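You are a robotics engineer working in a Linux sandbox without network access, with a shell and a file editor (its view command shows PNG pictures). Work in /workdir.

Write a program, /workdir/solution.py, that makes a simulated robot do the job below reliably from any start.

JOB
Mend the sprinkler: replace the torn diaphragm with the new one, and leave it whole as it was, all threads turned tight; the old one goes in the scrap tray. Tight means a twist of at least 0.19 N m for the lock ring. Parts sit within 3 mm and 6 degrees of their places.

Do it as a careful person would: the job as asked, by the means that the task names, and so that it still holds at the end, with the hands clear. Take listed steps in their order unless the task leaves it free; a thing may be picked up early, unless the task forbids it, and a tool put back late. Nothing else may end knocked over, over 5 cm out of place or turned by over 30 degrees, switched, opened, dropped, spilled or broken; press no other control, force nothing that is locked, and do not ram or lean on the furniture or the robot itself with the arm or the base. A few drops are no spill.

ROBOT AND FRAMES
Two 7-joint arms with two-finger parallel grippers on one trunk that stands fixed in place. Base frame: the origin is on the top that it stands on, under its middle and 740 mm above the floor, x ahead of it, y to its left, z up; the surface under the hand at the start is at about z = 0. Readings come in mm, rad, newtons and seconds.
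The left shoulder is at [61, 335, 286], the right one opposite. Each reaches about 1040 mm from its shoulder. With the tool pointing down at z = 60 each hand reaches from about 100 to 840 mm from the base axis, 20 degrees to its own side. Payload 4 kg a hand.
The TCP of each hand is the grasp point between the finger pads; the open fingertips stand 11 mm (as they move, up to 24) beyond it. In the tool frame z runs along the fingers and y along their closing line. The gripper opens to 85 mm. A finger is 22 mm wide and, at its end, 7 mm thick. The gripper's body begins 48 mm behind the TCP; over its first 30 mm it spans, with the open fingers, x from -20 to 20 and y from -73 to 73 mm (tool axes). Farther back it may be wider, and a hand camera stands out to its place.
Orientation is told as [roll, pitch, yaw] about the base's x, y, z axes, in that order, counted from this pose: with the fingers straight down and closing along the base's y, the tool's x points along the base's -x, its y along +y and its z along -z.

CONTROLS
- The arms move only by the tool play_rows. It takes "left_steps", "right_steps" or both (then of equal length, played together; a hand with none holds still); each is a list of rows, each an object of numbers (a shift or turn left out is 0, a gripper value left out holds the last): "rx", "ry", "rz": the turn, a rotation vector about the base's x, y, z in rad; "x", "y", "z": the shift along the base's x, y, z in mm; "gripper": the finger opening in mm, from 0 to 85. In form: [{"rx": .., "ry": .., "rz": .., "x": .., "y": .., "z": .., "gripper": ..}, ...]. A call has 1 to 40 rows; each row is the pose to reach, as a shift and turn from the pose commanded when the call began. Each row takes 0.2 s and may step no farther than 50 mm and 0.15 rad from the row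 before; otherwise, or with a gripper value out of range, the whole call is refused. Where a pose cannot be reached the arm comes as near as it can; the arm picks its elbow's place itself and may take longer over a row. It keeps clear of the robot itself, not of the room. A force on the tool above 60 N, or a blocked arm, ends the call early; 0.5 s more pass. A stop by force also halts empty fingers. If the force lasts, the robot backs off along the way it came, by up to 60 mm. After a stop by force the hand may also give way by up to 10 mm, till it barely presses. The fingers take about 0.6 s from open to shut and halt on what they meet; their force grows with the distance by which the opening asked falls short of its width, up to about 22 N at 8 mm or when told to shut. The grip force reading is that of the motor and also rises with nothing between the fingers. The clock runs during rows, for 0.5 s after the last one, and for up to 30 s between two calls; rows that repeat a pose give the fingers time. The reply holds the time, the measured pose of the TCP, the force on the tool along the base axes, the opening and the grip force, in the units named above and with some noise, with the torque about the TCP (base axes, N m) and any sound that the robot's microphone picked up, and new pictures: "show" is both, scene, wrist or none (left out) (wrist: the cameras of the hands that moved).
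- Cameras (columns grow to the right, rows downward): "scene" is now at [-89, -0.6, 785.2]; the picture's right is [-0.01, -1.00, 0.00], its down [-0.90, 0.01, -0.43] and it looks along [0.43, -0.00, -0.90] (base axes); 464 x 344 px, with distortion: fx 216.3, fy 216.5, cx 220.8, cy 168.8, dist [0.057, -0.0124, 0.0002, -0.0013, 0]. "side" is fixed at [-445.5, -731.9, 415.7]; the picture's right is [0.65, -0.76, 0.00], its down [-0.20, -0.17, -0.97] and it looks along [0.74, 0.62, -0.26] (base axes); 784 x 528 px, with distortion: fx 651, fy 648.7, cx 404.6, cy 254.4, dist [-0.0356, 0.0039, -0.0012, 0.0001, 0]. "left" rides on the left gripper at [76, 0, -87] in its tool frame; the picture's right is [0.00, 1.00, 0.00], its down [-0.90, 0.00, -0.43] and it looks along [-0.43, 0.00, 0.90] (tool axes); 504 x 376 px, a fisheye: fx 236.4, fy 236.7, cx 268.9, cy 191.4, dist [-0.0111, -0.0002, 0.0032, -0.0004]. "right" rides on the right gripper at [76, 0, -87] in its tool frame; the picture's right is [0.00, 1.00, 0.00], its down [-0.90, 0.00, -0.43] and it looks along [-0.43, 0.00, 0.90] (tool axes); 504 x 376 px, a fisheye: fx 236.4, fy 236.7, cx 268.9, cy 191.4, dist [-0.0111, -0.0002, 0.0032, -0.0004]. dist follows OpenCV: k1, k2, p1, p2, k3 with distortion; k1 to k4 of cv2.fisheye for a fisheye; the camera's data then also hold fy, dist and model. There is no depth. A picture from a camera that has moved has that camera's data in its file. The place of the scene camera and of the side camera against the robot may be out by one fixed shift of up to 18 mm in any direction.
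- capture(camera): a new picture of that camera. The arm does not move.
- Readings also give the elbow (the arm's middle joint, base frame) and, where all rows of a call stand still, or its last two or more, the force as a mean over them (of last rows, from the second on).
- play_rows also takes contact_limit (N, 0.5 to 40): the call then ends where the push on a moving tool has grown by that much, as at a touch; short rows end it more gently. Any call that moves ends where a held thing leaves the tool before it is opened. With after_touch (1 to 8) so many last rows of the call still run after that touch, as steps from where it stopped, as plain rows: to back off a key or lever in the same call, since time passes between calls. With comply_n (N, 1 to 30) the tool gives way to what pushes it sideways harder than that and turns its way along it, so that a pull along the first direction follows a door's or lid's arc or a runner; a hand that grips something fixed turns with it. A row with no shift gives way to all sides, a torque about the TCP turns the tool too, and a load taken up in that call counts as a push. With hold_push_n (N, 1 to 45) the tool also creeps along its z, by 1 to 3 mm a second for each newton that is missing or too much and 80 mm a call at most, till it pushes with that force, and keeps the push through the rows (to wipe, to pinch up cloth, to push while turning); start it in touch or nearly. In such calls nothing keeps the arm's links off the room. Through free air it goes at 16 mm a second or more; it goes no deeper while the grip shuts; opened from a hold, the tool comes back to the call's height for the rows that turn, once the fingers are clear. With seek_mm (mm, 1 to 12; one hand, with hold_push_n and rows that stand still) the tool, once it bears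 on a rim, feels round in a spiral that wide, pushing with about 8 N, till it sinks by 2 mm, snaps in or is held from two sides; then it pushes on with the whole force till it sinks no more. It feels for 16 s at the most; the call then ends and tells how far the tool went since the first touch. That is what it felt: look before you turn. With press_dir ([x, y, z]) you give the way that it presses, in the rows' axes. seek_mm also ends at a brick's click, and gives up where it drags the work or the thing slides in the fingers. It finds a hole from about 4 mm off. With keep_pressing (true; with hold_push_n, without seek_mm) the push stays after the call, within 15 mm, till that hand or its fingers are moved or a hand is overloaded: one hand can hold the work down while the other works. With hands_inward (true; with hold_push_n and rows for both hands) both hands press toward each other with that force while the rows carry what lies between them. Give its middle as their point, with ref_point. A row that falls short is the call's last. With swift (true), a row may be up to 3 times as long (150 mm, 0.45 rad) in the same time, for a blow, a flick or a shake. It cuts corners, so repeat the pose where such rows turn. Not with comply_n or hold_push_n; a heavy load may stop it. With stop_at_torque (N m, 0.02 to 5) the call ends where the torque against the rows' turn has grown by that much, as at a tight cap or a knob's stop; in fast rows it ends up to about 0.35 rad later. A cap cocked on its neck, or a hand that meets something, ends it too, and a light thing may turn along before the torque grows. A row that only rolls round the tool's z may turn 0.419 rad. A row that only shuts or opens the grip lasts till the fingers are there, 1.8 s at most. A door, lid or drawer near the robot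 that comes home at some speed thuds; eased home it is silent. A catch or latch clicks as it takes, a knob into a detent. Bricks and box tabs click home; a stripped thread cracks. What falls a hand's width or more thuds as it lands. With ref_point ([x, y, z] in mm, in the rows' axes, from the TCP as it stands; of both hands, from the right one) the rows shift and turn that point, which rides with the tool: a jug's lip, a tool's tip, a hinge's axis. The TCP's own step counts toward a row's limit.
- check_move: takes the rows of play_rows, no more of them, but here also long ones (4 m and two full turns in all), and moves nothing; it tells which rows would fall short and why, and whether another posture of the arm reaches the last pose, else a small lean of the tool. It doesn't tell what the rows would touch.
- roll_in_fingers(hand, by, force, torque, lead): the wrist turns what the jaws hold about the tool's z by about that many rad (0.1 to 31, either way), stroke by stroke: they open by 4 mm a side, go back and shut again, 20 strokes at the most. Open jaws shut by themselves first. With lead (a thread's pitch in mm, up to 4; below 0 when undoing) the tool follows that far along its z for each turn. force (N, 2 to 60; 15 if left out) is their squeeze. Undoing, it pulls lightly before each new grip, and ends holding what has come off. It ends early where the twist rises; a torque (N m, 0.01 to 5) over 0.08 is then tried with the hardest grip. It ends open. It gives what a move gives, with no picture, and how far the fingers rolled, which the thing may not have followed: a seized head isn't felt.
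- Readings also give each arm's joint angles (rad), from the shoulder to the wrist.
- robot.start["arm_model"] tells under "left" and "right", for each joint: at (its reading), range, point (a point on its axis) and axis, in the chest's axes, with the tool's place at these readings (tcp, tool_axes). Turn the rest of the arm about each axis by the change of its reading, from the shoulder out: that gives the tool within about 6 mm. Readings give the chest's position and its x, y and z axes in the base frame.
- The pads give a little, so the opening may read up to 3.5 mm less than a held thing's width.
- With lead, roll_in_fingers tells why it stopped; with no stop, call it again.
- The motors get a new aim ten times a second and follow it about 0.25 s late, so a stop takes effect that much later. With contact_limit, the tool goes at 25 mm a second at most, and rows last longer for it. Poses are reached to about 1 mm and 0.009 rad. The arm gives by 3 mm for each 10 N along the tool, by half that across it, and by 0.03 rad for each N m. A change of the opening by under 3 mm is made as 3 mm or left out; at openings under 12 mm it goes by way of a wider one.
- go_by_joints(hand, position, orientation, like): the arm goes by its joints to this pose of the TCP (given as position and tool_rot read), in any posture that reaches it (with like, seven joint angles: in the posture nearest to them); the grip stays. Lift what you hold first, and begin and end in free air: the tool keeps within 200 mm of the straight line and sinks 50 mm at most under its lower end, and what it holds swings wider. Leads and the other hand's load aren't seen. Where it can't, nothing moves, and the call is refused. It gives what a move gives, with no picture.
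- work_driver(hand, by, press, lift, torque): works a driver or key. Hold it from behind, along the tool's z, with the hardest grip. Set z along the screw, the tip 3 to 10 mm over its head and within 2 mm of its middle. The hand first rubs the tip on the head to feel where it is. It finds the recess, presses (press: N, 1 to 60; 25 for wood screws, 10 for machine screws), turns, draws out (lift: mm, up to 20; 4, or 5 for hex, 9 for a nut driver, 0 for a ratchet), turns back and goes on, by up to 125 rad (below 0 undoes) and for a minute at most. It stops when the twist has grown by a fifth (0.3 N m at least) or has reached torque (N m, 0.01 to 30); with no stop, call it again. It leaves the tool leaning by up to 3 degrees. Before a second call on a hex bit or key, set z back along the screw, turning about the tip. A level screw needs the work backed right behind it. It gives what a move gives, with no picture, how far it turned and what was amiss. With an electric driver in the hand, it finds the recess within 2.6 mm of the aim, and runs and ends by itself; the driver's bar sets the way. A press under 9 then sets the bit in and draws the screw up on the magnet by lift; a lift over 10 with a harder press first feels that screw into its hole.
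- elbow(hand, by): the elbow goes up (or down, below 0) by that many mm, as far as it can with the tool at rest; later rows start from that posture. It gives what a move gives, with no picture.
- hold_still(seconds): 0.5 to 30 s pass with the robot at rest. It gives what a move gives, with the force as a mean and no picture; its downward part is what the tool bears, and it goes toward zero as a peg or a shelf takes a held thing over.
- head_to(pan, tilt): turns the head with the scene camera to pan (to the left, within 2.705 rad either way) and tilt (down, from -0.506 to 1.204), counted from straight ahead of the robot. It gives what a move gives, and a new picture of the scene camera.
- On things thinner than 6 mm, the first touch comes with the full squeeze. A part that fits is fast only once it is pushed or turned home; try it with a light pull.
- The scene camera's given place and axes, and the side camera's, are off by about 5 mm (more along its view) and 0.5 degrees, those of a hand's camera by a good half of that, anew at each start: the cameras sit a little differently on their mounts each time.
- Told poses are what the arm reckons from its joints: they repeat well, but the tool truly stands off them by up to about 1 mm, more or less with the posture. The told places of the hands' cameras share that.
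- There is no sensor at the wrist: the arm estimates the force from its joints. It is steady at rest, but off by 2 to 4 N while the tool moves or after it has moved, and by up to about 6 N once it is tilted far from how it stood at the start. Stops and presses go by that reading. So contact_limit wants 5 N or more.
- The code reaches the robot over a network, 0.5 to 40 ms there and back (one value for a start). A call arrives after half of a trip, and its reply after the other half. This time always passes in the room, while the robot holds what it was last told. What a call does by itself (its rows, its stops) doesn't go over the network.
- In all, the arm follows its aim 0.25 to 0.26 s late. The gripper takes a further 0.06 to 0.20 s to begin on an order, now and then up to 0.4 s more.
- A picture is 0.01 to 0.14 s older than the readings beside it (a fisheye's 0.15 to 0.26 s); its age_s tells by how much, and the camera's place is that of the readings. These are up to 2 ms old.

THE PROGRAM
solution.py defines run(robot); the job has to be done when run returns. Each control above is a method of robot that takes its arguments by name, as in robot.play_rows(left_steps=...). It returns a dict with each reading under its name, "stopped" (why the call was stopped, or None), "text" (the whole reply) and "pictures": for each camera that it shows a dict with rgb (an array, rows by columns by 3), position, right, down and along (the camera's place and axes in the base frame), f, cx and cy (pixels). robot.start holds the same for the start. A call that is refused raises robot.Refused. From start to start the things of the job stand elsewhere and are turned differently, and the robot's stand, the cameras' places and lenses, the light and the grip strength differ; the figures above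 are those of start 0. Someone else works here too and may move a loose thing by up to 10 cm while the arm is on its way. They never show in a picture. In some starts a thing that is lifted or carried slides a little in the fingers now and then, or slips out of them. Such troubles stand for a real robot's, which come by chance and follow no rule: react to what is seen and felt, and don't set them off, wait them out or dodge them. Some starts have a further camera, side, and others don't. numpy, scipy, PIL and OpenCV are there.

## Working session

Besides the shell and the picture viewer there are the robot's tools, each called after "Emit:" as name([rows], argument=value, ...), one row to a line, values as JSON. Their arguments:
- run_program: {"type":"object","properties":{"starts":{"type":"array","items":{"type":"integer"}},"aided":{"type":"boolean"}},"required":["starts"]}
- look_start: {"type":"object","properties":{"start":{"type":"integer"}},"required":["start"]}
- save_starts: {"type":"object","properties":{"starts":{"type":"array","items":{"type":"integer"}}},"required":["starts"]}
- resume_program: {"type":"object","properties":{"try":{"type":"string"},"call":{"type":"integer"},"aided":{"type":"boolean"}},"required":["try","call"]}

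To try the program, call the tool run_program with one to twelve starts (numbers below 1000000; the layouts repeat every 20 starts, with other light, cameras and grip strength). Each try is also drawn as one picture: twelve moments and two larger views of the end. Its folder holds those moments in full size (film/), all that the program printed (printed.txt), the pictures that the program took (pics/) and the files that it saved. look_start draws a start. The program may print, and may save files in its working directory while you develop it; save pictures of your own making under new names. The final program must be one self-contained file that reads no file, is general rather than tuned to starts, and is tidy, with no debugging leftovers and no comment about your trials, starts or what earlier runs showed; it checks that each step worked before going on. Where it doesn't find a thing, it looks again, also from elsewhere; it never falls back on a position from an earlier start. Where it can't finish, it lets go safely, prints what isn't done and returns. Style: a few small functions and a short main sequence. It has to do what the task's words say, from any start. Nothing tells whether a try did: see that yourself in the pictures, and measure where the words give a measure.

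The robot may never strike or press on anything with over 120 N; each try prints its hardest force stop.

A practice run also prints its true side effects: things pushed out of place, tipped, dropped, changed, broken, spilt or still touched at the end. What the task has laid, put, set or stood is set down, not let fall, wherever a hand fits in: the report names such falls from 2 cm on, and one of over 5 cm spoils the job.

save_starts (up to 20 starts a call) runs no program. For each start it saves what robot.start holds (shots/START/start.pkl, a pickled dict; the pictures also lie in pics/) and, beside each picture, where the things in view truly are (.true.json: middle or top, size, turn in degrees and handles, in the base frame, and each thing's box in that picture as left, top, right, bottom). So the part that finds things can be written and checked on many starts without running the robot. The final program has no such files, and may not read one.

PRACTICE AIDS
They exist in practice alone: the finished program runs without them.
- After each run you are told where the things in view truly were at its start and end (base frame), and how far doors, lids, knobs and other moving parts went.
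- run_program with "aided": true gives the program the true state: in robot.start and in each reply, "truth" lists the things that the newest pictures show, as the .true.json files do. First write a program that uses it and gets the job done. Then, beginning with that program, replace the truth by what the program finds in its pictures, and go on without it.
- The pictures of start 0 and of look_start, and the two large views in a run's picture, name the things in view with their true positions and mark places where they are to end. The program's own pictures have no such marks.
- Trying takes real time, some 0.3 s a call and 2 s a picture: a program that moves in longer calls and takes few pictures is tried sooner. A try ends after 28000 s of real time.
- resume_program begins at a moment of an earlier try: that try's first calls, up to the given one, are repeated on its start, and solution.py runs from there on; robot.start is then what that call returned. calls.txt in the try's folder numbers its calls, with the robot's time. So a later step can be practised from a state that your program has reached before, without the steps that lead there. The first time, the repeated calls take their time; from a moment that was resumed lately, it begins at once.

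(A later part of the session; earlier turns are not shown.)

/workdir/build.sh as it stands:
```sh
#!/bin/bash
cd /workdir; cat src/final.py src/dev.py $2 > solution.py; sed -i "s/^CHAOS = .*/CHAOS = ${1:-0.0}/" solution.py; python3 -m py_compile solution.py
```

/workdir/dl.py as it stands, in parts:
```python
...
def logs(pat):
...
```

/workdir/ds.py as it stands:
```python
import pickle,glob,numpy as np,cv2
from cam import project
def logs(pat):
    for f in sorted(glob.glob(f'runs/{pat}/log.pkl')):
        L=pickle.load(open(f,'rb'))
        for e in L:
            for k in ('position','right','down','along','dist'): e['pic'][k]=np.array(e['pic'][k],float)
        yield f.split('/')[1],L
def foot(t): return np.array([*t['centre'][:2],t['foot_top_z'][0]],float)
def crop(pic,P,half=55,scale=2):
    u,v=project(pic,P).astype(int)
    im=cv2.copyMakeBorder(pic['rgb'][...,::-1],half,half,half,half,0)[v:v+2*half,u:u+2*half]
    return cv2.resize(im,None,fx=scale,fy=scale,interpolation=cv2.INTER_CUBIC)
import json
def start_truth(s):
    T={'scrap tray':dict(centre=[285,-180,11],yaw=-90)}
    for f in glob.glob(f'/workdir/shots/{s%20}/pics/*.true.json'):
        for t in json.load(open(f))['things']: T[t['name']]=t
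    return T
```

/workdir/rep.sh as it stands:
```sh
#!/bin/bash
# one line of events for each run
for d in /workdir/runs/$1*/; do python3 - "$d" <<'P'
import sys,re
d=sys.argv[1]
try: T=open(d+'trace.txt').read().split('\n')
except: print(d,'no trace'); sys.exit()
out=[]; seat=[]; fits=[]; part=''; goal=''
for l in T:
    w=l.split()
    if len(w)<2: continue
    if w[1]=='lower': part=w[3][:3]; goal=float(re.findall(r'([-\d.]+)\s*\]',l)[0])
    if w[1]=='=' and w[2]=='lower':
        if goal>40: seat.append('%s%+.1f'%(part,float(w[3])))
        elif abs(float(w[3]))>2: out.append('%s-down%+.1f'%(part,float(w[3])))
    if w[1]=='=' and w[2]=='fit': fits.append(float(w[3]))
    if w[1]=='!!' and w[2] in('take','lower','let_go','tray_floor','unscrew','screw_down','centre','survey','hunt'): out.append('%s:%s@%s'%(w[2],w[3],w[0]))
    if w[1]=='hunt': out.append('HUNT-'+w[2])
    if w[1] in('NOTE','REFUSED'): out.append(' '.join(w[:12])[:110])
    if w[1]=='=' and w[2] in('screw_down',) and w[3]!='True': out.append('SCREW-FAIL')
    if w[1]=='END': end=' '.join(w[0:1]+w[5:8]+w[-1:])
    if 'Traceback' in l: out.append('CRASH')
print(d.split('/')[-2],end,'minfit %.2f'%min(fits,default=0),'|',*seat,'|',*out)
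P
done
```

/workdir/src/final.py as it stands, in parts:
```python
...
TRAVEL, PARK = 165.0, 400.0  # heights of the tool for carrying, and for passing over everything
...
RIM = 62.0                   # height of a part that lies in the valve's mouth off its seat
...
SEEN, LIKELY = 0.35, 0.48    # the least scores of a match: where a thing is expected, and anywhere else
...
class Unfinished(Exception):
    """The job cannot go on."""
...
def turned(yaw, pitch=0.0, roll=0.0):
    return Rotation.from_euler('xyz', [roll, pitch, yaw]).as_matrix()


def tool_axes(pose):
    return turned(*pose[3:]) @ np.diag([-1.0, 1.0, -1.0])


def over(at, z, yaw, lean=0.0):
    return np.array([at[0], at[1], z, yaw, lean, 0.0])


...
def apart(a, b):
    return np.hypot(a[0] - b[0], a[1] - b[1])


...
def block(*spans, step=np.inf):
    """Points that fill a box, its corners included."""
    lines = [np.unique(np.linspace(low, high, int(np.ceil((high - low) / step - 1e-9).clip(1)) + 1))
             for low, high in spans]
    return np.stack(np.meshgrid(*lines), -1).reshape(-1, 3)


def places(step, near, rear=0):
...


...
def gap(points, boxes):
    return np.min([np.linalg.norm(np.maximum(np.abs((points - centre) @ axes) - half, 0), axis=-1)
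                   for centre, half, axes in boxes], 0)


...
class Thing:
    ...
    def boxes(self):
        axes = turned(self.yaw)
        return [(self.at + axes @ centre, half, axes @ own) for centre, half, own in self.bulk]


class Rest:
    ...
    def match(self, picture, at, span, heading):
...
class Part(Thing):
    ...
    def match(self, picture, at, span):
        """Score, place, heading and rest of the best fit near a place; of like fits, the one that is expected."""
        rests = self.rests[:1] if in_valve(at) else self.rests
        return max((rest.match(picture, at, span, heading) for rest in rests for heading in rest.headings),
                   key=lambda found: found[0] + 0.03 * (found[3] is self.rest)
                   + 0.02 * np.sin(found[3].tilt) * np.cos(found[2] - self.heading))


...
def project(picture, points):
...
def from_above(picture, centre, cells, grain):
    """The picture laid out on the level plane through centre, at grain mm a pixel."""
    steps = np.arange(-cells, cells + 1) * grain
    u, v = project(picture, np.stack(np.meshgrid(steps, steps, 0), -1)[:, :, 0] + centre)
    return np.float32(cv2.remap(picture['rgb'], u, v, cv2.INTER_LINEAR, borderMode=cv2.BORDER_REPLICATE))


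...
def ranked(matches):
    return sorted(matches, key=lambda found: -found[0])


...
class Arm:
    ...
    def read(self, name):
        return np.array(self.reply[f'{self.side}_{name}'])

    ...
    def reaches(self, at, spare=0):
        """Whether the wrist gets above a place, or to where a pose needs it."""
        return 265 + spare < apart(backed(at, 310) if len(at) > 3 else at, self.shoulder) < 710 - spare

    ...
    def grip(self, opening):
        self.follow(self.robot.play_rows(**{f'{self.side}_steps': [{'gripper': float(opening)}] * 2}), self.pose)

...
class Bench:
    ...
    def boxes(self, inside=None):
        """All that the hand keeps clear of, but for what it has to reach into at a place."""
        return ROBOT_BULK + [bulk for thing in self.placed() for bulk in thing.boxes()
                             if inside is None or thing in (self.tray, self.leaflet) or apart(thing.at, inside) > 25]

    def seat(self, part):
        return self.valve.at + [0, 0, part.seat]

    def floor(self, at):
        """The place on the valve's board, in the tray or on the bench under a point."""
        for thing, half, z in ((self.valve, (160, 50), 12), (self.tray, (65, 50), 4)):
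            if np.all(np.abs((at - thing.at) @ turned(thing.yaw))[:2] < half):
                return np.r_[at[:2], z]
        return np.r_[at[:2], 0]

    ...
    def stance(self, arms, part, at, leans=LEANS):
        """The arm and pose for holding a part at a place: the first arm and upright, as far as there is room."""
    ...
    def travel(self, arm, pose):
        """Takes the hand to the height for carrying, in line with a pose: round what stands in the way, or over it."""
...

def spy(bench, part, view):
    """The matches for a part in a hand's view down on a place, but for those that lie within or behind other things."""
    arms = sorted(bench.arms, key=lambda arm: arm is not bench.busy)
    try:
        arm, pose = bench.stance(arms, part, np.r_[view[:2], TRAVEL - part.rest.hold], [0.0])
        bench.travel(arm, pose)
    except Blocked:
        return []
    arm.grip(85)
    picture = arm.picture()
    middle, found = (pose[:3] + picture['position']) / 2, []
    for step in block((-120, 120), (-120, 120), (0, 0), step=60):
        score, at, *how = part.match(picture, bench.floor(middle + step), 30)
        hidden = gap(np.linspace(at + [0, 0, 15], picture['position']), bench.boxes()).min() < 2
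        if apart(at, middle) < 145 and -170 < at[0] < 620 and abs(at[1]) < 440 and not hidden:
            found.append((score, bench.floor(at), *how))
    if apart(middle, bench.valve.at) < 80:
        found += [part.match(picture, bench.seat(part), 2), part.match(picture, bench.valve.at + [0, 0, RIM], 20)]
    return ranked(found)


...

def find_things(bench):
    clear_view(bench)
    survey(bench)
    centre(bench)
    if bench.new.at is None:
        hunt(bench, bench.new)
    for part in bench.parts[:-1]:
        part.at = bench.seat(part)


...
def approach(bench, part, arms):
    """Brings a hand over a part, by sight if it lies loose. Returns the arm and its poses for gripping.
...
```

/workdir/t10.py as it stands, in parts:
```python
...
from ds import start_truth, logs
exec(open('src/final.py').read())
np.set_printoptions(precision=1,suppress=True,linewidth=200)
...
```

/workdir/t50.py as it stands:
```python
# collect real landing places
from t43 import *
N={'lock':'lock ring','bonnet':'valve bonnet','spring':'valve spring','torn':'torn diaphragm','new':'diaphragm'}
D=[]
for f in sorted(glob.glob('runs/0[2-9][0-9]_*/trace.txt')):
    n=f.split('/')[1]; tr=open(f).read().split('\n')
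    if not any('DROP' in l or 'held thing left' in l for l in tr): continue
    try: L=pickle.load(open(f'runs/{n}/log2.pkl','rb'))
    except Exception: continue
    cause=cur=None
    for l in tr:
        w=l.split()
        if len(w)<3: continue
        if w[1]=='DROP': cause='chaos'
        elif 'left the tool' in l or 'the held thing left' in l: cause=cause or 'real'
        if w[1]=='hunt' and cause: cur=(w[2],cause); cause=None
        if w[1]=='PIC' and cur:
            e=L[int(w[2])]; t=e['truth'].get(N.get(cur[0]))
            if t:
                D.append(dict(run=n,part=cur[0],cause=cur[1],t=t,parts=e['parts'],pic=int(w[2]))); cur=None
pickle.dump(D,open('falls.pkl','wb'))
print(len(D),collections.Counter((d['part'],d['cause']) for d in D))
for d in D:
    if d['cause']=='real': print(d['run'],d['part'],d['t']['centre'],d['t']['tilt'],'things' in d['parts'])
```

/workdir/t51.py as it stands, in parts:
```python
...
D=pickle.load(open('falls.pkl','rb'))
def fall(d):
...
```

Emit:
run_program(starts=[221,222,223,224,225,226,227,228,229,238,236,232], aided=true)

```text
start 221: the program ran to its end; ended at 485 s after 296 calls; force stops 0; side effects: none; picture: runs/053_start221/film.png
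truly, at the start (base frame, mm): diaphragm middle [171.0, -133.0, 11.0], turned -86.0 degrees; valve bonnet middle [260.0, 120.0, 80.0], turned -90.0 degrees; lock ring middle [260.0, 120.0, 60.0], turned -90.0 degrees; valve scrap top [385.0, -80.0, 4.0], turned -90.0 degrees; leaflet middle [604.0, 216.0, 133.0], turned -87.0 degrees; scrap tray middle [385.0, -80.0, 11.0], turned -90.0 degrees
truly, at the end (base frame, mm): diaphragm middle [260.0, 120.0, 69.0], turned 39.0 degrees; valve bonnet middle [260.0, 120.0, 80.0], turned -91.0 degrees; lock ring middle [260.0, 120.0, 60.0], turned 37.0 degrees; torn diaphragm middle [384.0, -80.0, 15.0], turned -70.0 degrees; valve scrap top [385.0, -80.0, 4.0], turned -90.0 degrees; long divider middle [331.0, -810.0, 24.0], turned -90.0 degrees; long divider middle [298.0, -810.0, 24.0], turned -90.0 degrees; short divider middle [265.0, -810.0, 24.0], turned -90.0 degrees; short divider middle [232.0, -810.0, 24.0], turned -90.0 degrees; slotted block middle [265.0, -810.0, 9.0], turned -90.0 degrees; name plate middle [199.0, -810.0, 25.0], turned -90.0 degrees

start 222: the program ran to its end; ended at 1227 s after 481 calls; force stops 0; side effects: none; picture: runs/053_start222/film.png
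truly, at the start (base frame, mm): diaphragm middle [45.0, -194.0, 11.0], turned -76.0 degrees; valve bonnet middle [160.0, 20.0, 80.0], turned -90.0 degrees; lock ring middle [160.0, 20.0, 60.0], turned -90.0 degrees; valve scrap top [285.0, -180.0, 4.0], turned -90.0 degrees; leaflet middle [453.0, 60.0, 133.0], turned -90.0 degrees; scrap tray middle [285.0, -180.0, 11.0], turned -90.0 degrees
truly, at the end (base frame, mm): diaphragm middle [45.0, -194.0, 11.0], turned -76.0 degrees; valve bonnet middle [300.0, -60.0, 19.0], turned -59.0 degrees; lock ring middle [280.0, 19.0, 10.0], turned -146.0 degrees; torn diaphragm middle [160.0, 20.0, 69.0], turned -90.0 degrees; valve scrap top [285.0, -180.0, 4.0], turned -90.0 degrees
Stopped: the spring is nowhere to be seen and reached. Not done: lay the spring aside; put the torn diaphragm in the tray; fit the new diaphragm; fit the spring; fit the bonnet; screw the lock ring tight

start 223: the program ran to its end; ended at 497 s after 305 calls; force stops 0; side effects: none; picture: runs/053_start223/film.png
truly, at the start (base frame, mm): diaphragm middle [230.0, 127.0, 11.0], turned 146.0 degrees; valve bonnet middle [420.0, 40.0, 80.0], turned 180.0 degrees; lock ring middle [420.0, 40.0, 60.0], turned 180.0 degrees; valve scrap top [220.0, -85.0, 4.0], turned 180.0 degrees; leaflet middle [538.0, -237.0, 133.0], turned 172.0 degrees; scrap tray middle [220.0, -85.0, 11.0], turned 180.0 degrees
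truly, at the end (base frame, mm): diaphragm middle [420.0, 40.0, 69.0], turned -135.0 degrees; valve bonnet middle [420.0, 40.0, 80.0], turned 180.0 degrees; lock ring middle [420.0, 40.0, 60.0], turned -49.0 degrees; torn diaphragm middle [220.0, -87.0, 15.0], turned -177.0 degrees; valve scrap top [220.0, -85.0, 4.0], turned 180.0 degrees

start 224: the program ran to its end; ended at 547 s after 330 calls; force stops 0; side effects: none; picture: runs/053_start224/film.png
truly, at the start (base frame, mm): diaphragm middle [110.0, -22.0, 11.0], turned 39.0 degrees; valve bonnet middle [260.0, 120.0, 80.0], turned -90.0 degrees; lock ring middle [260.0, 120.0, 60.0], turned -90.0 degrees; valve scrap top [342.0, -119.0, 4.0], turned -74.0 degrees; leaflet middle [570.0, 41.0, 133.0], turned -84.0 degrees; scrap tray middle [342.0, -119.0, 11.0], turned -74.0 degrees
truly, at the end (base frame, mm): diaphragm middle [260.0, 121.0, 69.0], turned -26.0 degrees; valve bonnet middle [260.0, 120.0, 80.0], turned -90.0 degrees; lock ring middle [260.0, 120.0, 60.0], turned 38.0 degrees; torn diaphragm middle [343.0, -117.0, 15.0], turned -102.0 degrees; valve scrap top [342.0, -119.0, 4.0], turned -74.0 degrees; long divider middle [331.0, -810.0, 24.0], turned -90.0 degrees; long divider middle [298.0, -810.0, 24.0], turned -90.0 degrees; short divider middle [265.0, -810.0, 24.0], turned -90.0 degrees; short divider middle [232.0, -810.0, 24.0], turned -90.0 degrees; slotted block middle [265.0, -810.0, 9.0], turned -90.0 degrees; name plate middle [199.0, -810.0, 25.0], turned -90.0 degrees

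start 225: the program ran to its end; ended at 485 s after 298 calls; force stops 0; side effects: none; picture: runs/053_start225/film.png
truly, at the start (base frame, mm): diaphragm middle [200.0, -81.0, 11.0], turned -101.0 degrees; valve bonnet middle [310.0, 70.0, 80.0], turned -90.0 degrees; lock ring middle [310.0, 70.0, 60.0], turned -90.0 degrees; valve scrap top [435.0, -130.0, 4.0], turned -90.0 degrees; scrap tray middle [435.0, -130.0, 11.0], turned -90.0 degrees; leaflet middle [628.0, 159.0, 133.0], turned -87.0 degrees
truly, at the end (base frame, mm): diaphragm middle [310.0, 70.0, 69.0], turned 13.0 degrees; valve bonnet middle [310.0, 70.0, 80.0], turned -88.0 degrees; lock ring middle [310.0, 70.0, 60.0], turned 39.0 degrees; torn diaphragm middle [433.0, -129.0, 15.0], turned -70.0 degrees; valve scrap top [435.0, -130.0, 4.0], turned -90.0 degrees

start 226: the program ran to its end; ended at 613 s after 369 calls; force stops 0; side effects: none; picture: runs/053_start226/film.png
truly, at the start (base frame, mm): diaphragm middle [155.0, -85.0, 11.0], turned -78.0 degrees; valve bonnet middle [160.0, 120.0, 80.0], turned -90.0 degrees; lock ring middle [160.0, 120.0, 60.0], turned -90.0 degrees; valve scrap top [285.0, -80.0, 4.0], turned -90.0 degrees; leaflet middle [445.0, 257.0, 133.0], turned -94.0 degrees; scrap tray middle [285.0, -80.0, 11.0], turned -90.0 degrees
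truly, at the end (base frame, mm): diaphragm middle [161.0, 120.0, 69.0], turned 110.0 degrees; valve bonnet middle [160.0, 119.0, 80.0], turned -92.0 degrees; lock ring middle [160.0, 120.0, 60.0], turned 40.0 degrees; torn diaphragm middle [285.0, -81.0, 15.0], turned -95.0 degrees; valve scrap top [285.0, -80.0, 4.0], turned -90.0 degrees; long divider middle [231.0, -810.0, 24.0], turned -90.0 degrees; long divider middle [198.0, -810.0, 24.0], turned -90.0 degrees; glazed lid middle [370.0, -810.0, 14.0], turned -90.0 degrees

start 227: the program ran to its end; ended at 501 s after 296 calls; force stops 0; side effects: none; picture: runs/053_start227/film.png
truly, at the start (base frame, mm): diaphragm middle [108.0, -150.0, 11.0], turned 24.0 degrees; valve bonnet middle [160.0, 70.0, 80.0], turned -90.0 degrees; lock ring middle [160.0, 70.0, 60.0], turned -90.0 degrees; valve scrap top [245.0, -157.0, 4.0], turned 92.0 degrees; leaflet middle [477.0, 46.0, 133.0], turned -101.0 degrees; scrap tray middle [245.0, -157.0, 11.0], turned 92.0 degrees
truly, at the end (base frame, mm): diaphragm middle [160.0, 70.0, 69.0], turned 107.0 degrees; valve bonnet middle [160.0, 70.0, 80.0], turned -95.0 degrees; lock ring middle [160.0, 70.0, 60.0], turned 44.0 degrees; torn diaphragm middle [246.0, -155.0, 15.0], turned -90.0 degrees; valve scrap top [245.0, -157.0, 4.0], turned 92.0 degrees

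start 228: the program ran to its end; ended at 486 s after 296 calls; force stops 0; side effects: none; picture: runs/053_start228/film.png
truly, at the start (base frame, mm): diaphragm middle [375.0, -18.0, 11.0], turned 102.0 degrees; valve bonnet middle [260.0, 70.0, 80.0], turned -90.0 degrees; lock ring middle [260.0, 70.0, 60.0], turned -90.0 degrees; valve scrap top [385.0, -130.0, 4.0], turned -90.0 degrees; scrap tray middle [385.0, -130.0, 11.0], turned -90.0 degrees; leaflet middle [594.0, 126.0, 133.0], turned -95.0 degrees
truly, at the end (base frame, mm): diaphragm middle [260.0, 70.0, 69.0], turned 170.0 degrees; valve bonnet middle [260.0, 71.0, 80.0], turned -90.0 degrees; lock ring middle [260.0, 70.0, 60.0], turned 36.0 degrees; torn diaphragm middle [383.0, -130.0, 15.0], turned -58.0 degrees; valve scrap top [385.0, -130.0, 4.0], turned -90.0 degrees

start 229: the program ran to its end; ended at 493 s after 297 calls; force stops 0; side effects: none; picture: runs/053_start229/film.png
truly, at the start (base frame, mm): diaphragm middle [130.0, -79.0, 11.0], turned -21.0 degrees; valve bonnet middle [310.0, 70.0, 80.0], turned -90.0 degrees; lock ring middle [310.0, 70.0, 60.0], turned -90.0 degrees; valve scrap top [435.0, -130.0, 4.0], turned -90.0 degrees; leaflet middle [579.0, 182.0, 133.0], turned -103.0 degrees; scrap tray middle [435.0, -130.0, 11.0], turned -90.0 degrees
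truly, at the end (base frame, mm): diaphragm middle [310.0, 70.0, 69.0], turned -12.0 degrees; valve bonnet middle [310.0, 71.0, 80.0], turned -91.0 degrees; lock ring middle [310.0, 70.0, 60.0], turned 39.0 degrees; torn diaphragm middle [433.0, -130.0, 15.0], turned -70.0 degrees; valve scrap top [435.0, -130.0, 4.0], turned -90.0 degrees

start 238: the program ran to its end; ended at 748 s after 469 calls; force stops 0; side effects: none; picture: runs/053_start238/film.png
truly, at the start (base frame, mm): diaphragm middle [-5.0, -208.0, 11.0], turned -109.0 degrees; valve bonnet middle [110.0, -30.0, 80.0], turned -90.0 degrees; lock ring middle [110.0, -30.0, 60.0], turned -90.0 degrees; valve scrap top [235.0, -230.0, 4.0], turned -90.0 degrees; leaflet middle [320.0, 86.0, 133.0], turned -94.0 degrees; scrap tray middle [235.0, -230.0, 11.0], turned -90.0 degrees
truly, at the end (base frame, mm): diaphragm middle [110.0, -30.0, 69.0], turned 86.0 degrees; valve bonnet middle [110.0, -30.0, 80.0], turned -89.0 degrees; lock ring middle [110.0, -30.0, 60.0], turned -65.0 degrees; torn diaphragm middle [236.0, -231.0, 15.0], turned -91.0 degrees; valve scrap top [235.0, -230.0, 4.0], turned -90.0 degrees

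start 236: the program ran to its end; ended at 658 s after 461 calls; force stops 0; side effects: none; picture: runs/053_start236/film.png
truly, at the start (base frame, mm): diaphragm middle [39.0, -170.0, 11.0], turned -80.0 degrees; valve bonnet middle [110.0, 20.0, 80.0], turned -90.0 degrees; lock ring middle [110.0, 20.0, 60.0], turned -90.0 degrees; valve scrap top [235.0, -180.0, 4.0], turned -90.0 degrees; leaflet middle [429.0, -19.0, 133.0], turned -86.0 degrees
truly, at the end (base frame, mm): diaphragm middle [110.0, 20.0, 69.0], turned 87.0 degrees; valve bonnet middle [110.0, 20.0, 80.0], turned -91.0 degrees; lock ring middle [110.0, 20.0, 60.0], turned -61.0 degrees; torn diaphragm middle [234.0, -181.0, 15.0], turned -90.0 degrees; valve scrap top [235.0, -180.0, 4.0], turned -90.0 degrees

start 232: the program ran to its end; ended at 618 s after 354 calls; force stops 0; side effects: none; picture: runs/053_start232/film.png
truly, at the start (base frame, mm): diaphragm middle [96.0, -23.0, 11.0], turned -164.0 degrees; valve bonnet middle [210.0, 20.0, 80.0], turned -90.0 degrees; lock ring middle [210.0, 20.0, 60.0], turned -90.0 degrees; valve scrap top [335.0, -180.0, 4.0], turned -90.0 degrees; leaflet middle [449.0, 121.0, 133.0], turned -96.0 degrees; scrap tray middle [335.0, -180.0, 11.0], turned -90.0 degrees
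truly, at the end (base frame, mm): diaphragm middle [210.0, 20.0, 69.0], turned 19.0 degrees; valve bonnet middle [210.0, 21.0, 80.0], turned -93.0 degrees; lock ring middle [210.0, 20.0, 60.0], turned 40.0 degrees; torn diaphragm middle [335.0, -180.0, 15.0], turned -95.0 degrees; valve scrap top [335.0, -181.0, 4.0], turned -90.0 degrees
```

```bash
cd /workdir; ./rep.sh 053 | cut -c1-230
```

```text
053_start221 484.8 [260.19 120.08 0. left minfit 0.61 | new+0.3 spr-3.6 bon+0.2 loc-6.0 |
053_start222 1227.0 [160.13 20.24 0. left minfit 0.56 | | bon-down+3.8 221.2 NOTE play_rows ['heard: thud'] lower:Lost@222.3 HUNT-spring hunt:Unfinished@1209.3
053_start223 497.3 [419.67 40.55 0. right minfit 0.54 | new+0.1 spr-0.6 bon-1.0 loc+0.2 |
053_start224 547.5 [260.14 119.94 0. left minfit 0.14 | new+0.4 spr-2.5 bon-0.4 loc+0.0 | take:Lost@268.1 HUNT-new 355.7 NOTE play_rows ['the left tool went since the first touch: [-0.7,
053_start225 485.3 [310.08 69.37 0. left minfit 0.61 | new+0.9 spr-2.3 bon-0.6 loc+0.3 |
053_start226 612.9 [160.11 120.78 0. right minfit 0.21 | new+0.3 spr-2.7 bon+0.1 loc-0.5 | take:Lost@451.4 HUNT-lock
053_start227 500.8 [160.43 69.77 0. left minfit 0.49 | new+0.2 spr-3.4 bon-1.1 loc+0.2 |
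053_start228 486.0 [259.36 70.08 0. left minfit 0.58 | new+0.1 spr-2.5 bon-0.4 loc-0.4 |
053_start229 492.6 [308.87 69.87 0. left minfit 0.54 | new-0.1 spr-3.1 bon-0.7 loc+0.1 |
053_start232 618.4 [209.88 20.16 0. left minfit 0.57 | new+3.5 new+0.4 spr-1.0 bon-0.2 loc-0.2 | 359.7 NOTE play_rows ['the left tool went since the first touch: [0.9, new-down+3.6
053_start236 658.5 [109.97 20.65 0. left minfit 0.58 | new-0.6 spr-1.3 bon-0.5 loc-0.5 |
053_start238 748.0 [110.05 -29.93 0. left minfit 0.49 | new+0.0 spr-3.4 bon-0.5 loc+0.5 | tor-down+2.8
```

```bash
cd /workdir; sed -n '/bring  spring/,$p' runs/053_start222/trace.txt | sed 's/ dia\[[^]]*\]//; s/ bon\[.*//' | grep -v way_out | cut -c1-200 | head -22; grep -o "spr\[[^]]*\][/0-9]*" runs/053_start222/trace.txt | uniq -c; python3 - <<'EOF'
from t43 import *
L=dict(logs('053_start222'))['053_start222']
E=[e for e in L if 'spy' in e['tag']][:2]
ims=[]
for e in E:
    p=e['pic']; im=cv2.resize(p['rgb'][...,::-1],None,fx=1.7,fy=1.7,interpolation=cv2.INTER_CUBIC); t=e['truth'].get('valve spring')
    if t: u,v=project(p,np.array([t['centre']])); cv2.circle(im,(int(1.7*u[0]),int(1.7*v[0])),30,(0,0,255),1)
    ims.append(im)
cv2.imwrite('/tmp/a.png',np.hstack(ims))
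EOF
```

```text
 205.1 bring  spring
 205.1   take  spring (left,right)
 213.4     . #117 [10]   [160.   20.7  99.6] yaw 0.981 w 26.0 F [ 0.6 -0.3  0.9] Tz -0.06
 216.6   = take (left,0.00)
 216.6   lay_aside  left spring (left) 0.00
 216.6     lower  left spring [ 180. -220.    0.] 0.00
 221.2       NOTE play_rows ['heard: thud']
 221.2       . #122   STOP the held thing left th [ 177.4 -189.9  165.4] yaw 2.868 w 0.0 F [ 0.  -0.5 -0.3] Tz -0.08
 222.3     !! lower Lost 
 222.3   !! lay_aside Lost 
 222.3   hunt  spring
 229.0     PIC 9 #129 left
 229.0     = best (0.40,[ 202.68 -133.6    12.  ],0.00,tilt90) (0.37,[ 111.97 -135.12   12.  ],0.00,tilt0)
 235.8     VIA [ 177.4  -189.9   165.      1.79    0.      0.  ] [ 160.   -200.    165.      3.24    0.      0.  ] [ 160.   -240.    165.      3.24    0.      0.  ]
 242.7     PIC 10 #136 left spr[256, -519, -3]/90
 242.7     = best (0.33,[ 229.8  -199.89    0.  ],0.00,tilt0) (0.32,[ 339.84 -249.26    0.  ],0.00,tilt0)
 249.3     VIA [ 160.   -240.    165.      3.24    0.      0.  ] [ 160.   -120.    165.      3.24    0.      0.  ] [ 160.   -120.    165.      1.04    0.      0.  ]
 256.3     POSTURE 0.56 [ 0.77  0.72 -0.97  1.65  0.65  1.13  0.18] [ 1.08  0.55 -0.41  1.66  0.25  0.99  0.53] left
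 258.2     PIC 11 #143 left
 258.2     = best (0.39,[107.95 -33.71   0.  ],0.00,tilt0) (0.39,[107.9  -41.81   0.  ],0.00,tilt0)
 268.6     PIC 12 #149 left spr[256, -519, -3]/90
 268.6     = best (0.38,[ 245.43 -233.65    4.  ],0.00,tilt0) (0.33,[ 347.53 -243.74    0.  ],0.26,tilt90)
      1 spr[160, 20, 73]
     34 spr[256, -519, -3]/90
```

View /tmp/a.png

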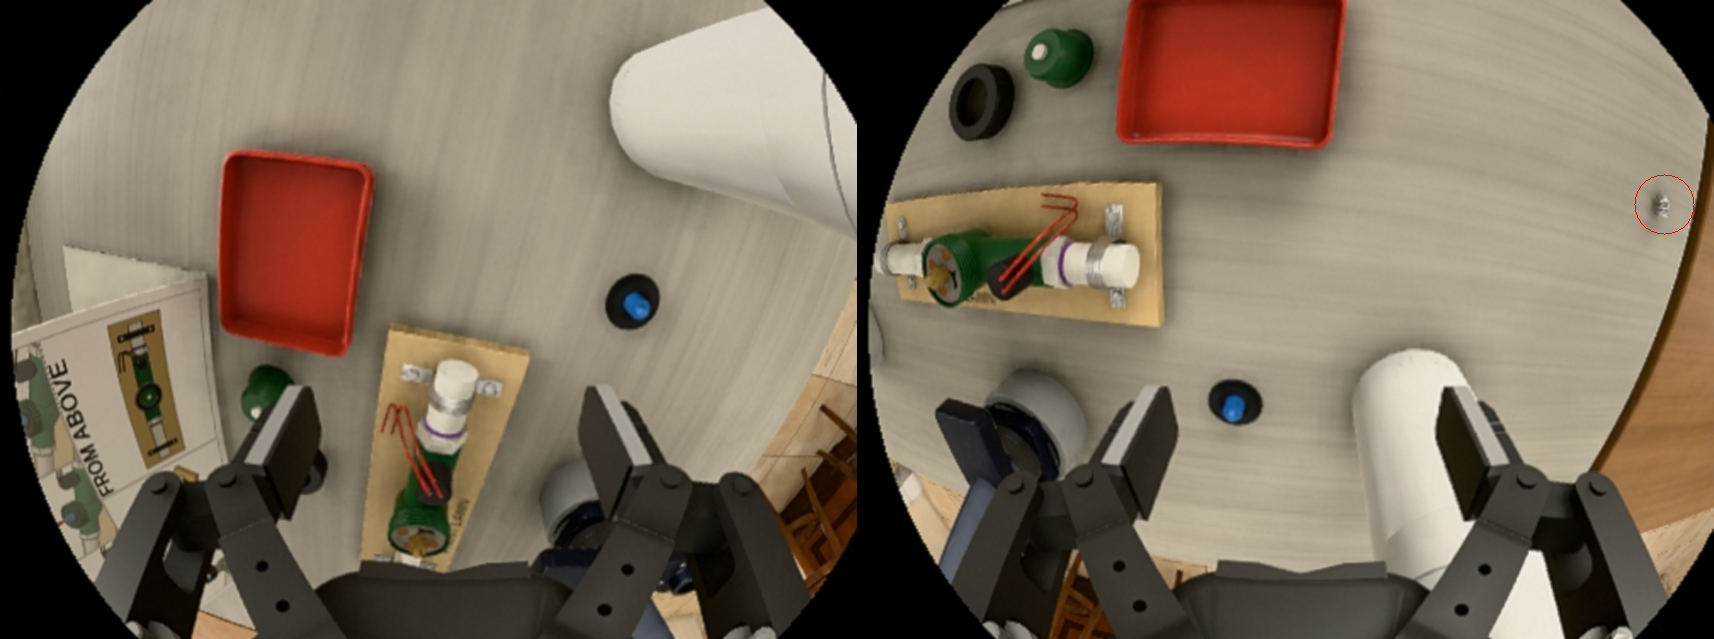

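```bash
cd /workdir && python3 - <<'EOF'
from t43 import *
ims=[]
for n in ('053_start222','053_start223','053_start238','050_start217','053_start225','053_start226'):
    L=dict(logs(n))[n]; p=L[0]['pic']
    im=np.uint8(from_above(p,np.array([280,0,0.]),220,4.))[...,::-1].copy()
    P=lambda x,y:(int((x-280)/4+220),int(y/4+220))
    cv2.rectangle(im,P(-170,-440),P(620,440),(0,0,255),1); cv2.rectangle(im,P(-170,-560),P(680,560),(0,255,0),1)
    for s in (-335,335): cv2.circle(im,P(61,s),int(265/4),(255,0,0),1); cv2.circle(im,P(61,s),int(710/4),(255,0,0),1)
    im=cv2.flip(cv2.rotate(im,cv2.ROTATE_90_COUNTERCLOCKWISE),1)[60:400]; ims.append(cv2.resize(im.copy(),None,fx=1.35,fy=1.35))
cv2.imwrite('/tmp/a.png',np.vstack([np.hstack(ims[:3]),np.hstack(ims[3:])]))
EOF
```

```text
(no output)
```

View /tmp/a.png

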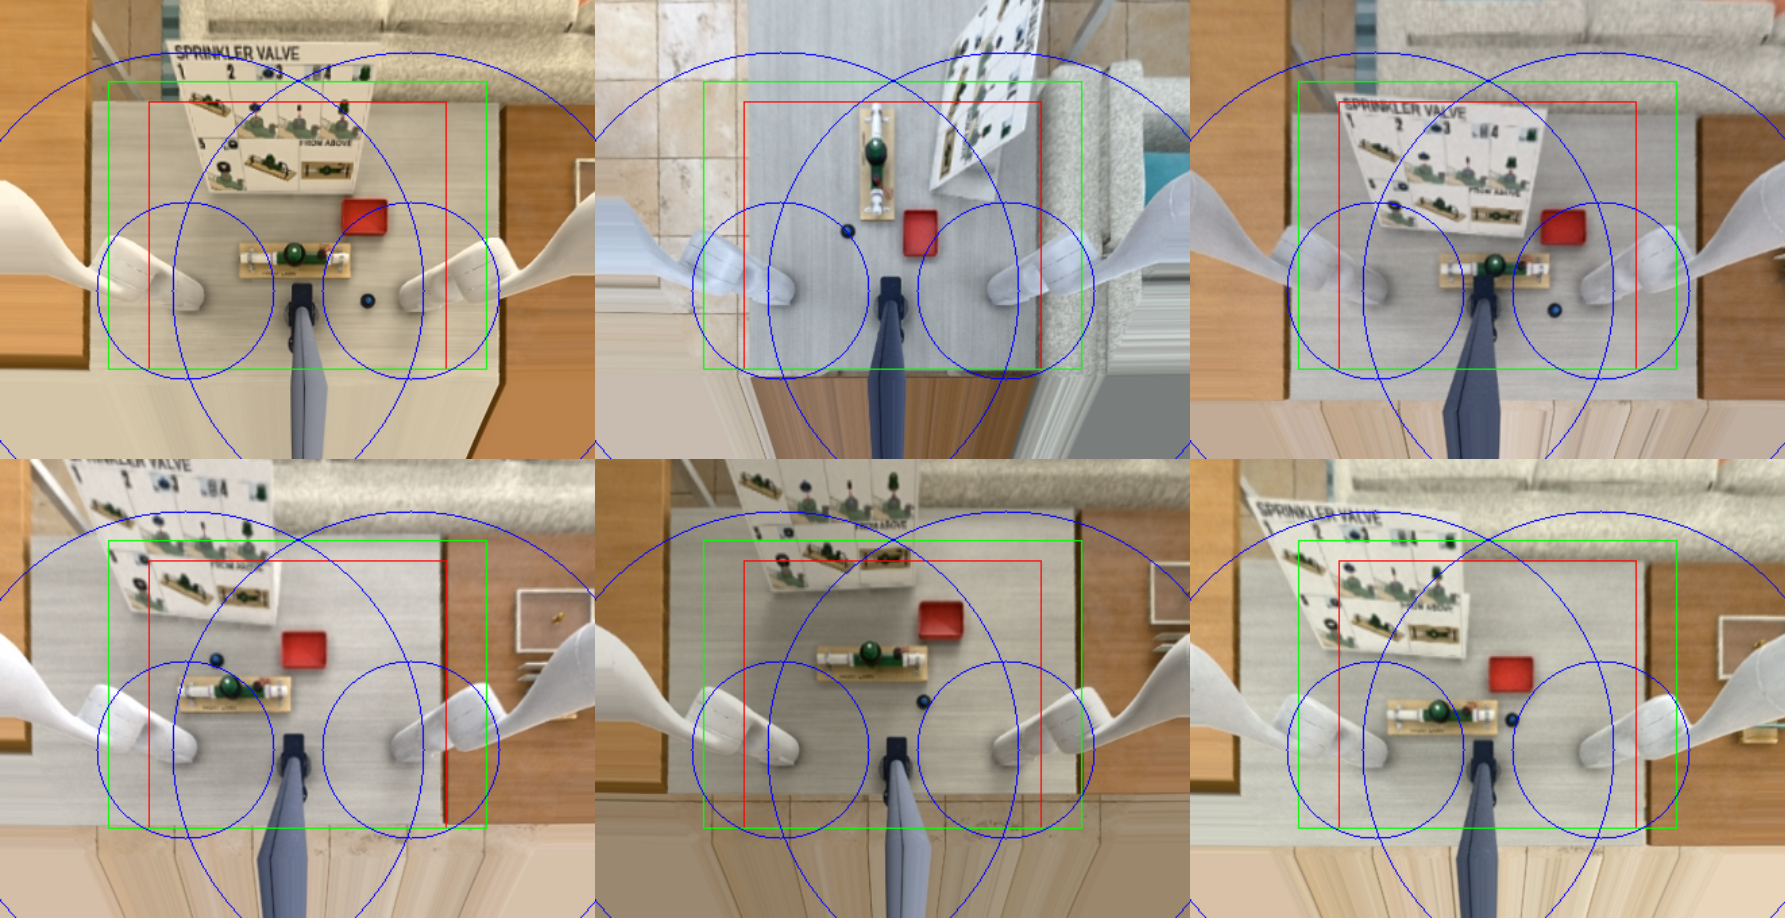

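```bash
cd /workdir && python3 - <<'EOF'
p='src/final.py'; s=open(p).read()
def rep(a,b):
    global s
    assert s.count(a)==1,a
    s=s.replace(a,b)
rep('''def places(step, near, rear=0):
    """Places on the bench from x = rear on, the nearest first."""
    return sorted(block((rear, 640), (-480, 480), (0, 0), step=step), key=lambda at: apart(at, near))
''','''def places(step, near, margin=0):
    """Places in front of the robot and a margin farther out, the nearest first."""
    spans = np.array([(0, 640), (-480, 480)]) + [-margin, margin]
    return sorted(block(*spans, (0, 0), step=step), key=lambda at: apart(at, near))
''')
rep('''    def floor(self, at):
''','''    def bears(self, at):
        """Whether a point is over the bench's top, to which the valve is fixed."""
        along, across, _ = (at[:3] - self.valve.at) @ turned(self.valve.yaw)
        return abs(along) < 580 and -360 < across < 440

    def floor(self, at):
''')
a=s.index("def spy("); b=s.index("def find_things(")
s=s[:a]+'''def tour(bench, part, near):
    """Takes a hand from place to place over the bench, ever farther from a first one. Yields its arm at each."""
    visited = []
    for at in filter(bench.bears, (near, *places(40, near, 80))):
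        if all(apart(at, other) > 115 for other in visited):
            arms = sorted(bench.arms, key=lambda arm: arm is not bench.busy)
            with suppress(Blocked):
                bench.travel(*bench.stance(arms, part, np.r_[at[:2], TRAVEL - part.rest.hold], [0.0]))
                visited.append(at)
                yield bench.busy


def spy(bench, arm, part):
    """The matches for a part in a hand's view down on the bench, but for those within or behind other things."""
    arm.grip(85)
    picture = arm.picture()
    middle, found = (arm.pose[:3] + picture['position']) / 2, []
    for step in block((-120, 120), (-120, 120), (0, 0), step=60):
        score, at, *how = part.match(picture, bench.floor(middle + step), 30)
        hidden = gap(np.linspace(at + [0, 0, 15], picture['position']), bench.boxes()).min() < 2
        if apart(at, middle) < 145 and bench.bears(at) and not hidden:
            found.append((score, bench.floor(at), *how))
    if apart(middle, bench.valve.at) < 100:
        found += [part.match(picture, bench.seat(part), 2), part.match(picture, bench.valve.at + [0, 0, RIM], 20)]
    return ranked(found)


def hunt(bench, part):
    """Looks for a part at ever farther places from where the hand missed it, and checks the best finds from close by.

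    The longer the hunt lasts, the less a find has to promise.
    """
    def promise(found):
        return found[0] - 0.12 * sum(apart(found[1], at) < 20 and found[3] is rest for at, rest in part.leads)

    part.at, bench.held, finds = None, None, []
    for count, arm in enumerate(tour(bench, part, bench.busy.pose)):
        finds += spy(bench, arm, part)
        while max(map(promise, finds), default=0) > LIKELY + 0.01 * max(0, 14 - count):
            _, part.at, part.heading, part.rest = max(finds, key=promise)
            part.leads.append((part.at, part.rest))
            with suppress(Lost, Blocked):
                approach(bench, part, bench.arms)
                return
            part.at = None
    raise Unfinished(f'the {part.name} is nowhere to be seen and reached')


'''+s[b:]
open(p,'w').write(s)
EOF
awk 'length>120' src/final.py; python3 t50.py | tail -2
cat > t54.py <<'EOF'
# coverage of the tour
from t51 import *
ims=[]
for k in map(int,sys.argv[1:]):
    b,p=fall(D[k]); true=p.at; p.at=None; b.travel(b.arms[0],over(b.valve.at,TRAVEL,b.stance(b.arms[:1],b.ring,b.seat(b.ring),[0.])[1][3])) if b.arms[0].reaches(b.valve.at) else None
    t=time.time(); V=[]
    for arm in tour(b,p,over(b.valve.at+[0,-100,0],165,3)): V.append((arm.side,arm.pose.copy()))
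    im=np.full((420,330,3),255,np.uint8); P=lambda a:(int(a[0]/4+80),int(210-a[1]/4))
    for g in block((-300,950),(-800,800),(0,0),step=12):
        if b.bears(g):
            c=sum(apart(g,v[:3]+tool_axes(v)@[38,0,0])<145 for _,v in V); gp=gap(g[None]+[0,0,5],b.boxes())[0]
            cv2.circle(im,P(g),2,(0,0,0) if gp<1 else (0,0,255) if c==0 else (200,230,200),-1)
    for i,(s,v) in enumerate(V): cv2.putText(im,str(i),P(v),0,.35,(255,0,0) if s=='left' else (0,100,0))
    for s in (-335,335): cv2.circle(im,P((61,s)),66,(0,0,0),1); cv2.circle(im,P((61,s)),177,(150,150,150),1)
    cv2.circle(im,P(true),4,(255,0,255),2); ims.append(cv2.resize(im,None,fx=1.5,fy=1.5)); print(D[k]['run'],len(V),'%.0fs'%(time.time()-t),flush=True)
cv2.imwrite('/tmp/a.png',np.hstack(ims))
EOF
timeout 550 python3 t54.py 62 55 13
```

```text
050_start215 spring [53.0, -3.0, 7.0] 90 True
053_start222 spring [256.0, -519.0, 7.0] 90 True
053_start222 41 228s
033_start118 33 300s
```

View /tmp/a.png

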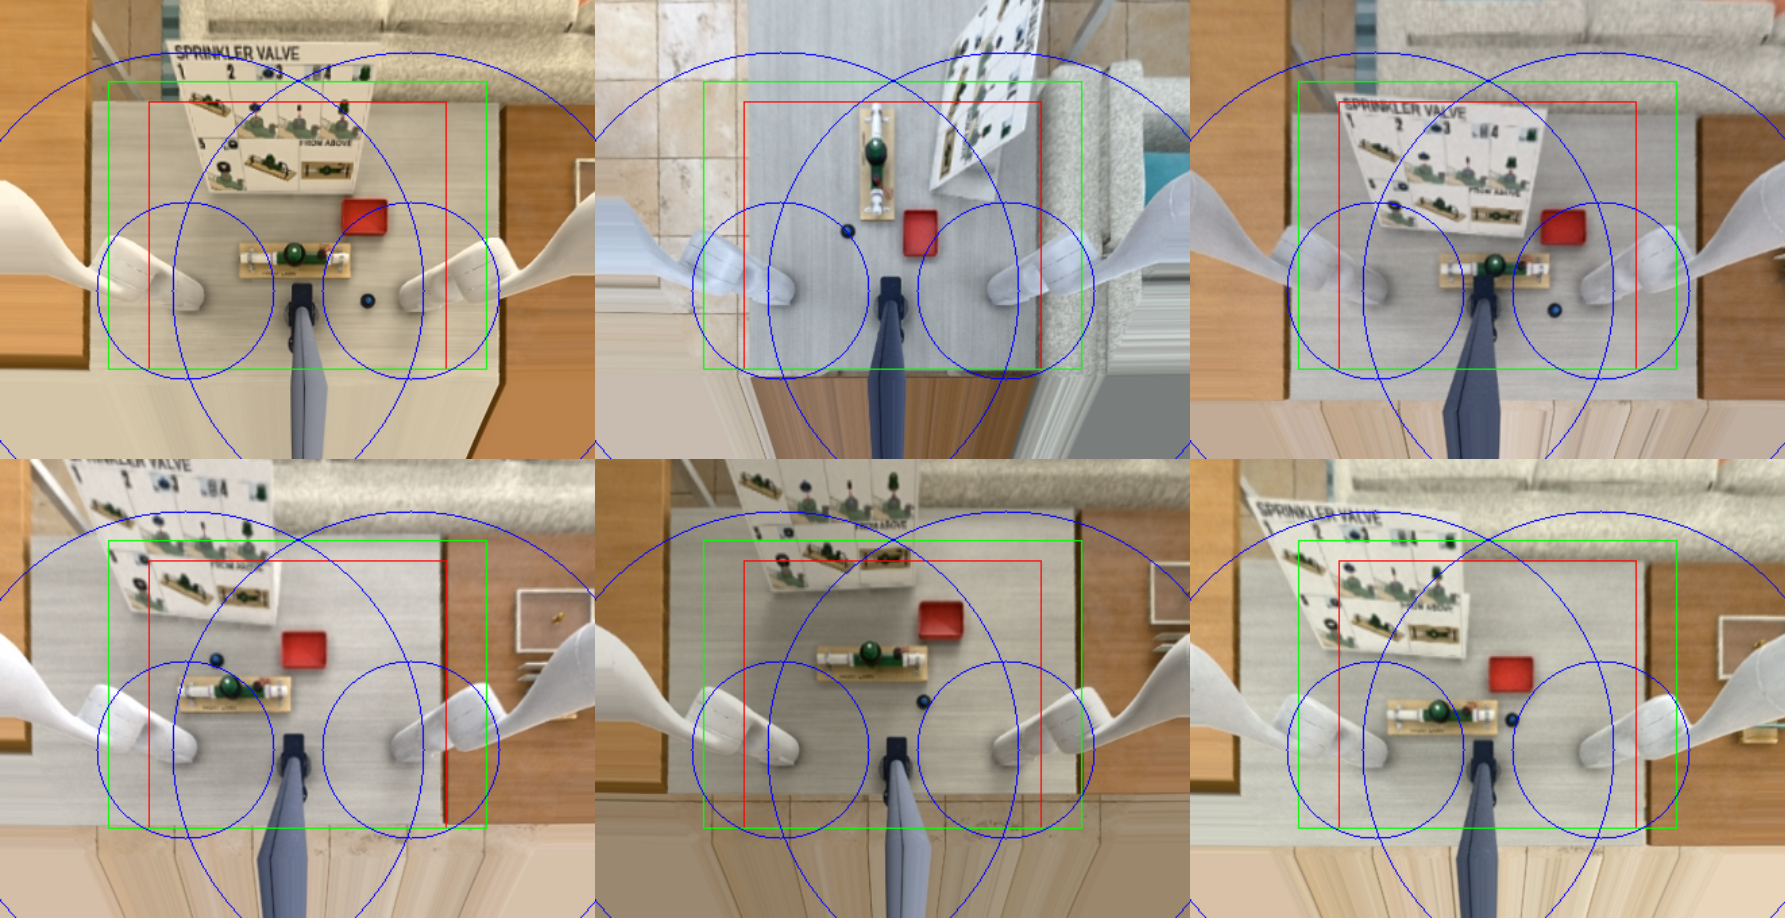

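```bash
cd /workdir && cat > t55.py <<'EOF'
from t51 import *
import collections
T=collections.defaultdict(list)
def timed(n):
    f=getattr(Bench,n)
    def g(s,*a):
        t=time.time()
        try: r=f(s,*a); ok=bool(r); return r
        except Blocked: ok=False; raise
        finally:
            T[n,ok].append(time.time()-t)
            if time.time()-t>6: print(n,ok,'%.0f'%(time.time()-t),a[0].side,a[0].pose,a[1],flush=True)
    setattr(Bench,n,g)
for n in ('route','way_out','stance'): timed(n)
exec(open('t54.py').read().split('\n',2)[2])
for k,v in T.items(): print(k,len(v),'%.1f'%sum(v))
EOF
export OMP_NUM_THREADS=1; timeout 550 python3 t55.py 62
```

```text
route False 12 left [ 320.  -320.   165.     3.2    0.     0. ] [-80.   80.  165.   -0.3   0.    0. ]
way_out False 19 left [ 320.  -320.   165.     3.2    0.     0. ] [-80.   80.  165.   -0.3   0.    0. ]
way_out True 29 left [330.  600.  400.    3.9   0.    0. ] [ -80.  -320.   165.     0.6    0.     0. ]
route False 17 left [ -80.  -320.   165.     0.6    0.     0. ] [400. 160. 165.  -0.   0.   0.]
way_out True 31 left [ -80.  -320.   165.     0.6    0.     0. ] [ -80.  -320.   165.     0.6    0.     0. ]
route False 20 right [320.  280.  165.    3.1   0.    0. ] [-80.  240.  165.    5.7   0.    0. ]
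route False 20 right [-80.  240.  165.    5.7   0.    0. ] [ 440.  -440.   165.     3.2    0.     0. ]
way_out True 28 right [ 330.  -600.   400.     2.4    0.     0. ] [-80.  360.  165.    5.7   0.    0. ]
way_out True 28 right [-80.  360.  165.    5.7   0.    0. ] [-80.  360.  165.    5.7   0.    0. ]
053_start222 41 236s
('stance', True) 43 4.1
('way_out', True) 35 121.3
('route', True) 24 9.0
('stance', False) 107 5.9
('route', False) 6 69.5
('way_out', False) 1 19.1
```

View /tmp/a.png

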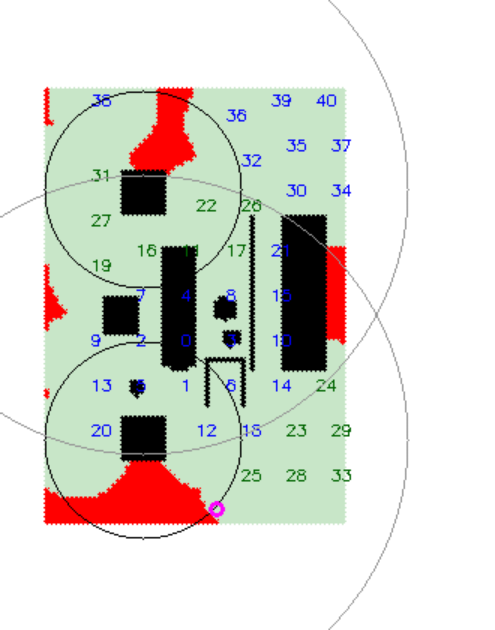

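```bash
cd /workdir && sed -i 's/places(40, near, 80)/places(40, near, 40)/' src/final.py && export OMP_NUM_THREADS=1; timeout 280 python3 t55.py 62; python3 mkres.py 62
```

```text
053_start222 32 19s
('stance', True) 33 3.2
('way_out', True) 17 0.3
('route', True) 24 4.0
('stance', False) 105 6.0
053_start222 call 136 spring [256.0, -519.0, 7.0]
```

Emit:
resume_program(try="053_start222", call=136, aided=true)

```text
start 222: the program ran to its end; ended at 355 s after 65 calls; force stops 0; side effects: none; picture: runs/054_start222/film.png
truly, at the start (base frame, mm): diaphragm middle [45.0, -194.0, 11.0], turned -76.0 degrees; valve bonnet middle [160.0, 20.0, 80.0], turned -90.0 degrees; lock ring middle [160.0, 20.0, 60.0], turned -90.0 degrees; valve scrap top [285.0, -180.0, 4.0], turned -90.0 degrees; leaflet middle [453.0, 60.0, 133.0], turned -90.0 degrees; scrap tray middle [285.0, -180.0, 11.0], turned -90.0 degrees
truly, at the end (base frame, mm): diaphragm middle [45.0, -194.0, 11.0], turned -76.0 degrees; valve spring middle [301.0, 167.0, 8.0], turned 37.0 degrees; valve bonnet middle [300.0, -60.0, 19.0], turned -59.0 degrees; lock ring middle [280.0, 19.0, 10.0], turned -146.0 degrees; torn diaphragm middle [160.0, 20.0, 69.0], turned -90.0 degrees; valve scrap top [285.0, -180.0, 4.0], turned -90.0 degrees; leaflet middle [453.0, 60.0, 133.0], turned -90.0 degrees; scrap tray middle [285.0, -180.0, 11.0], turned -90.0 degrees
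laid aside [302.81 167.5    0.  ] False
```

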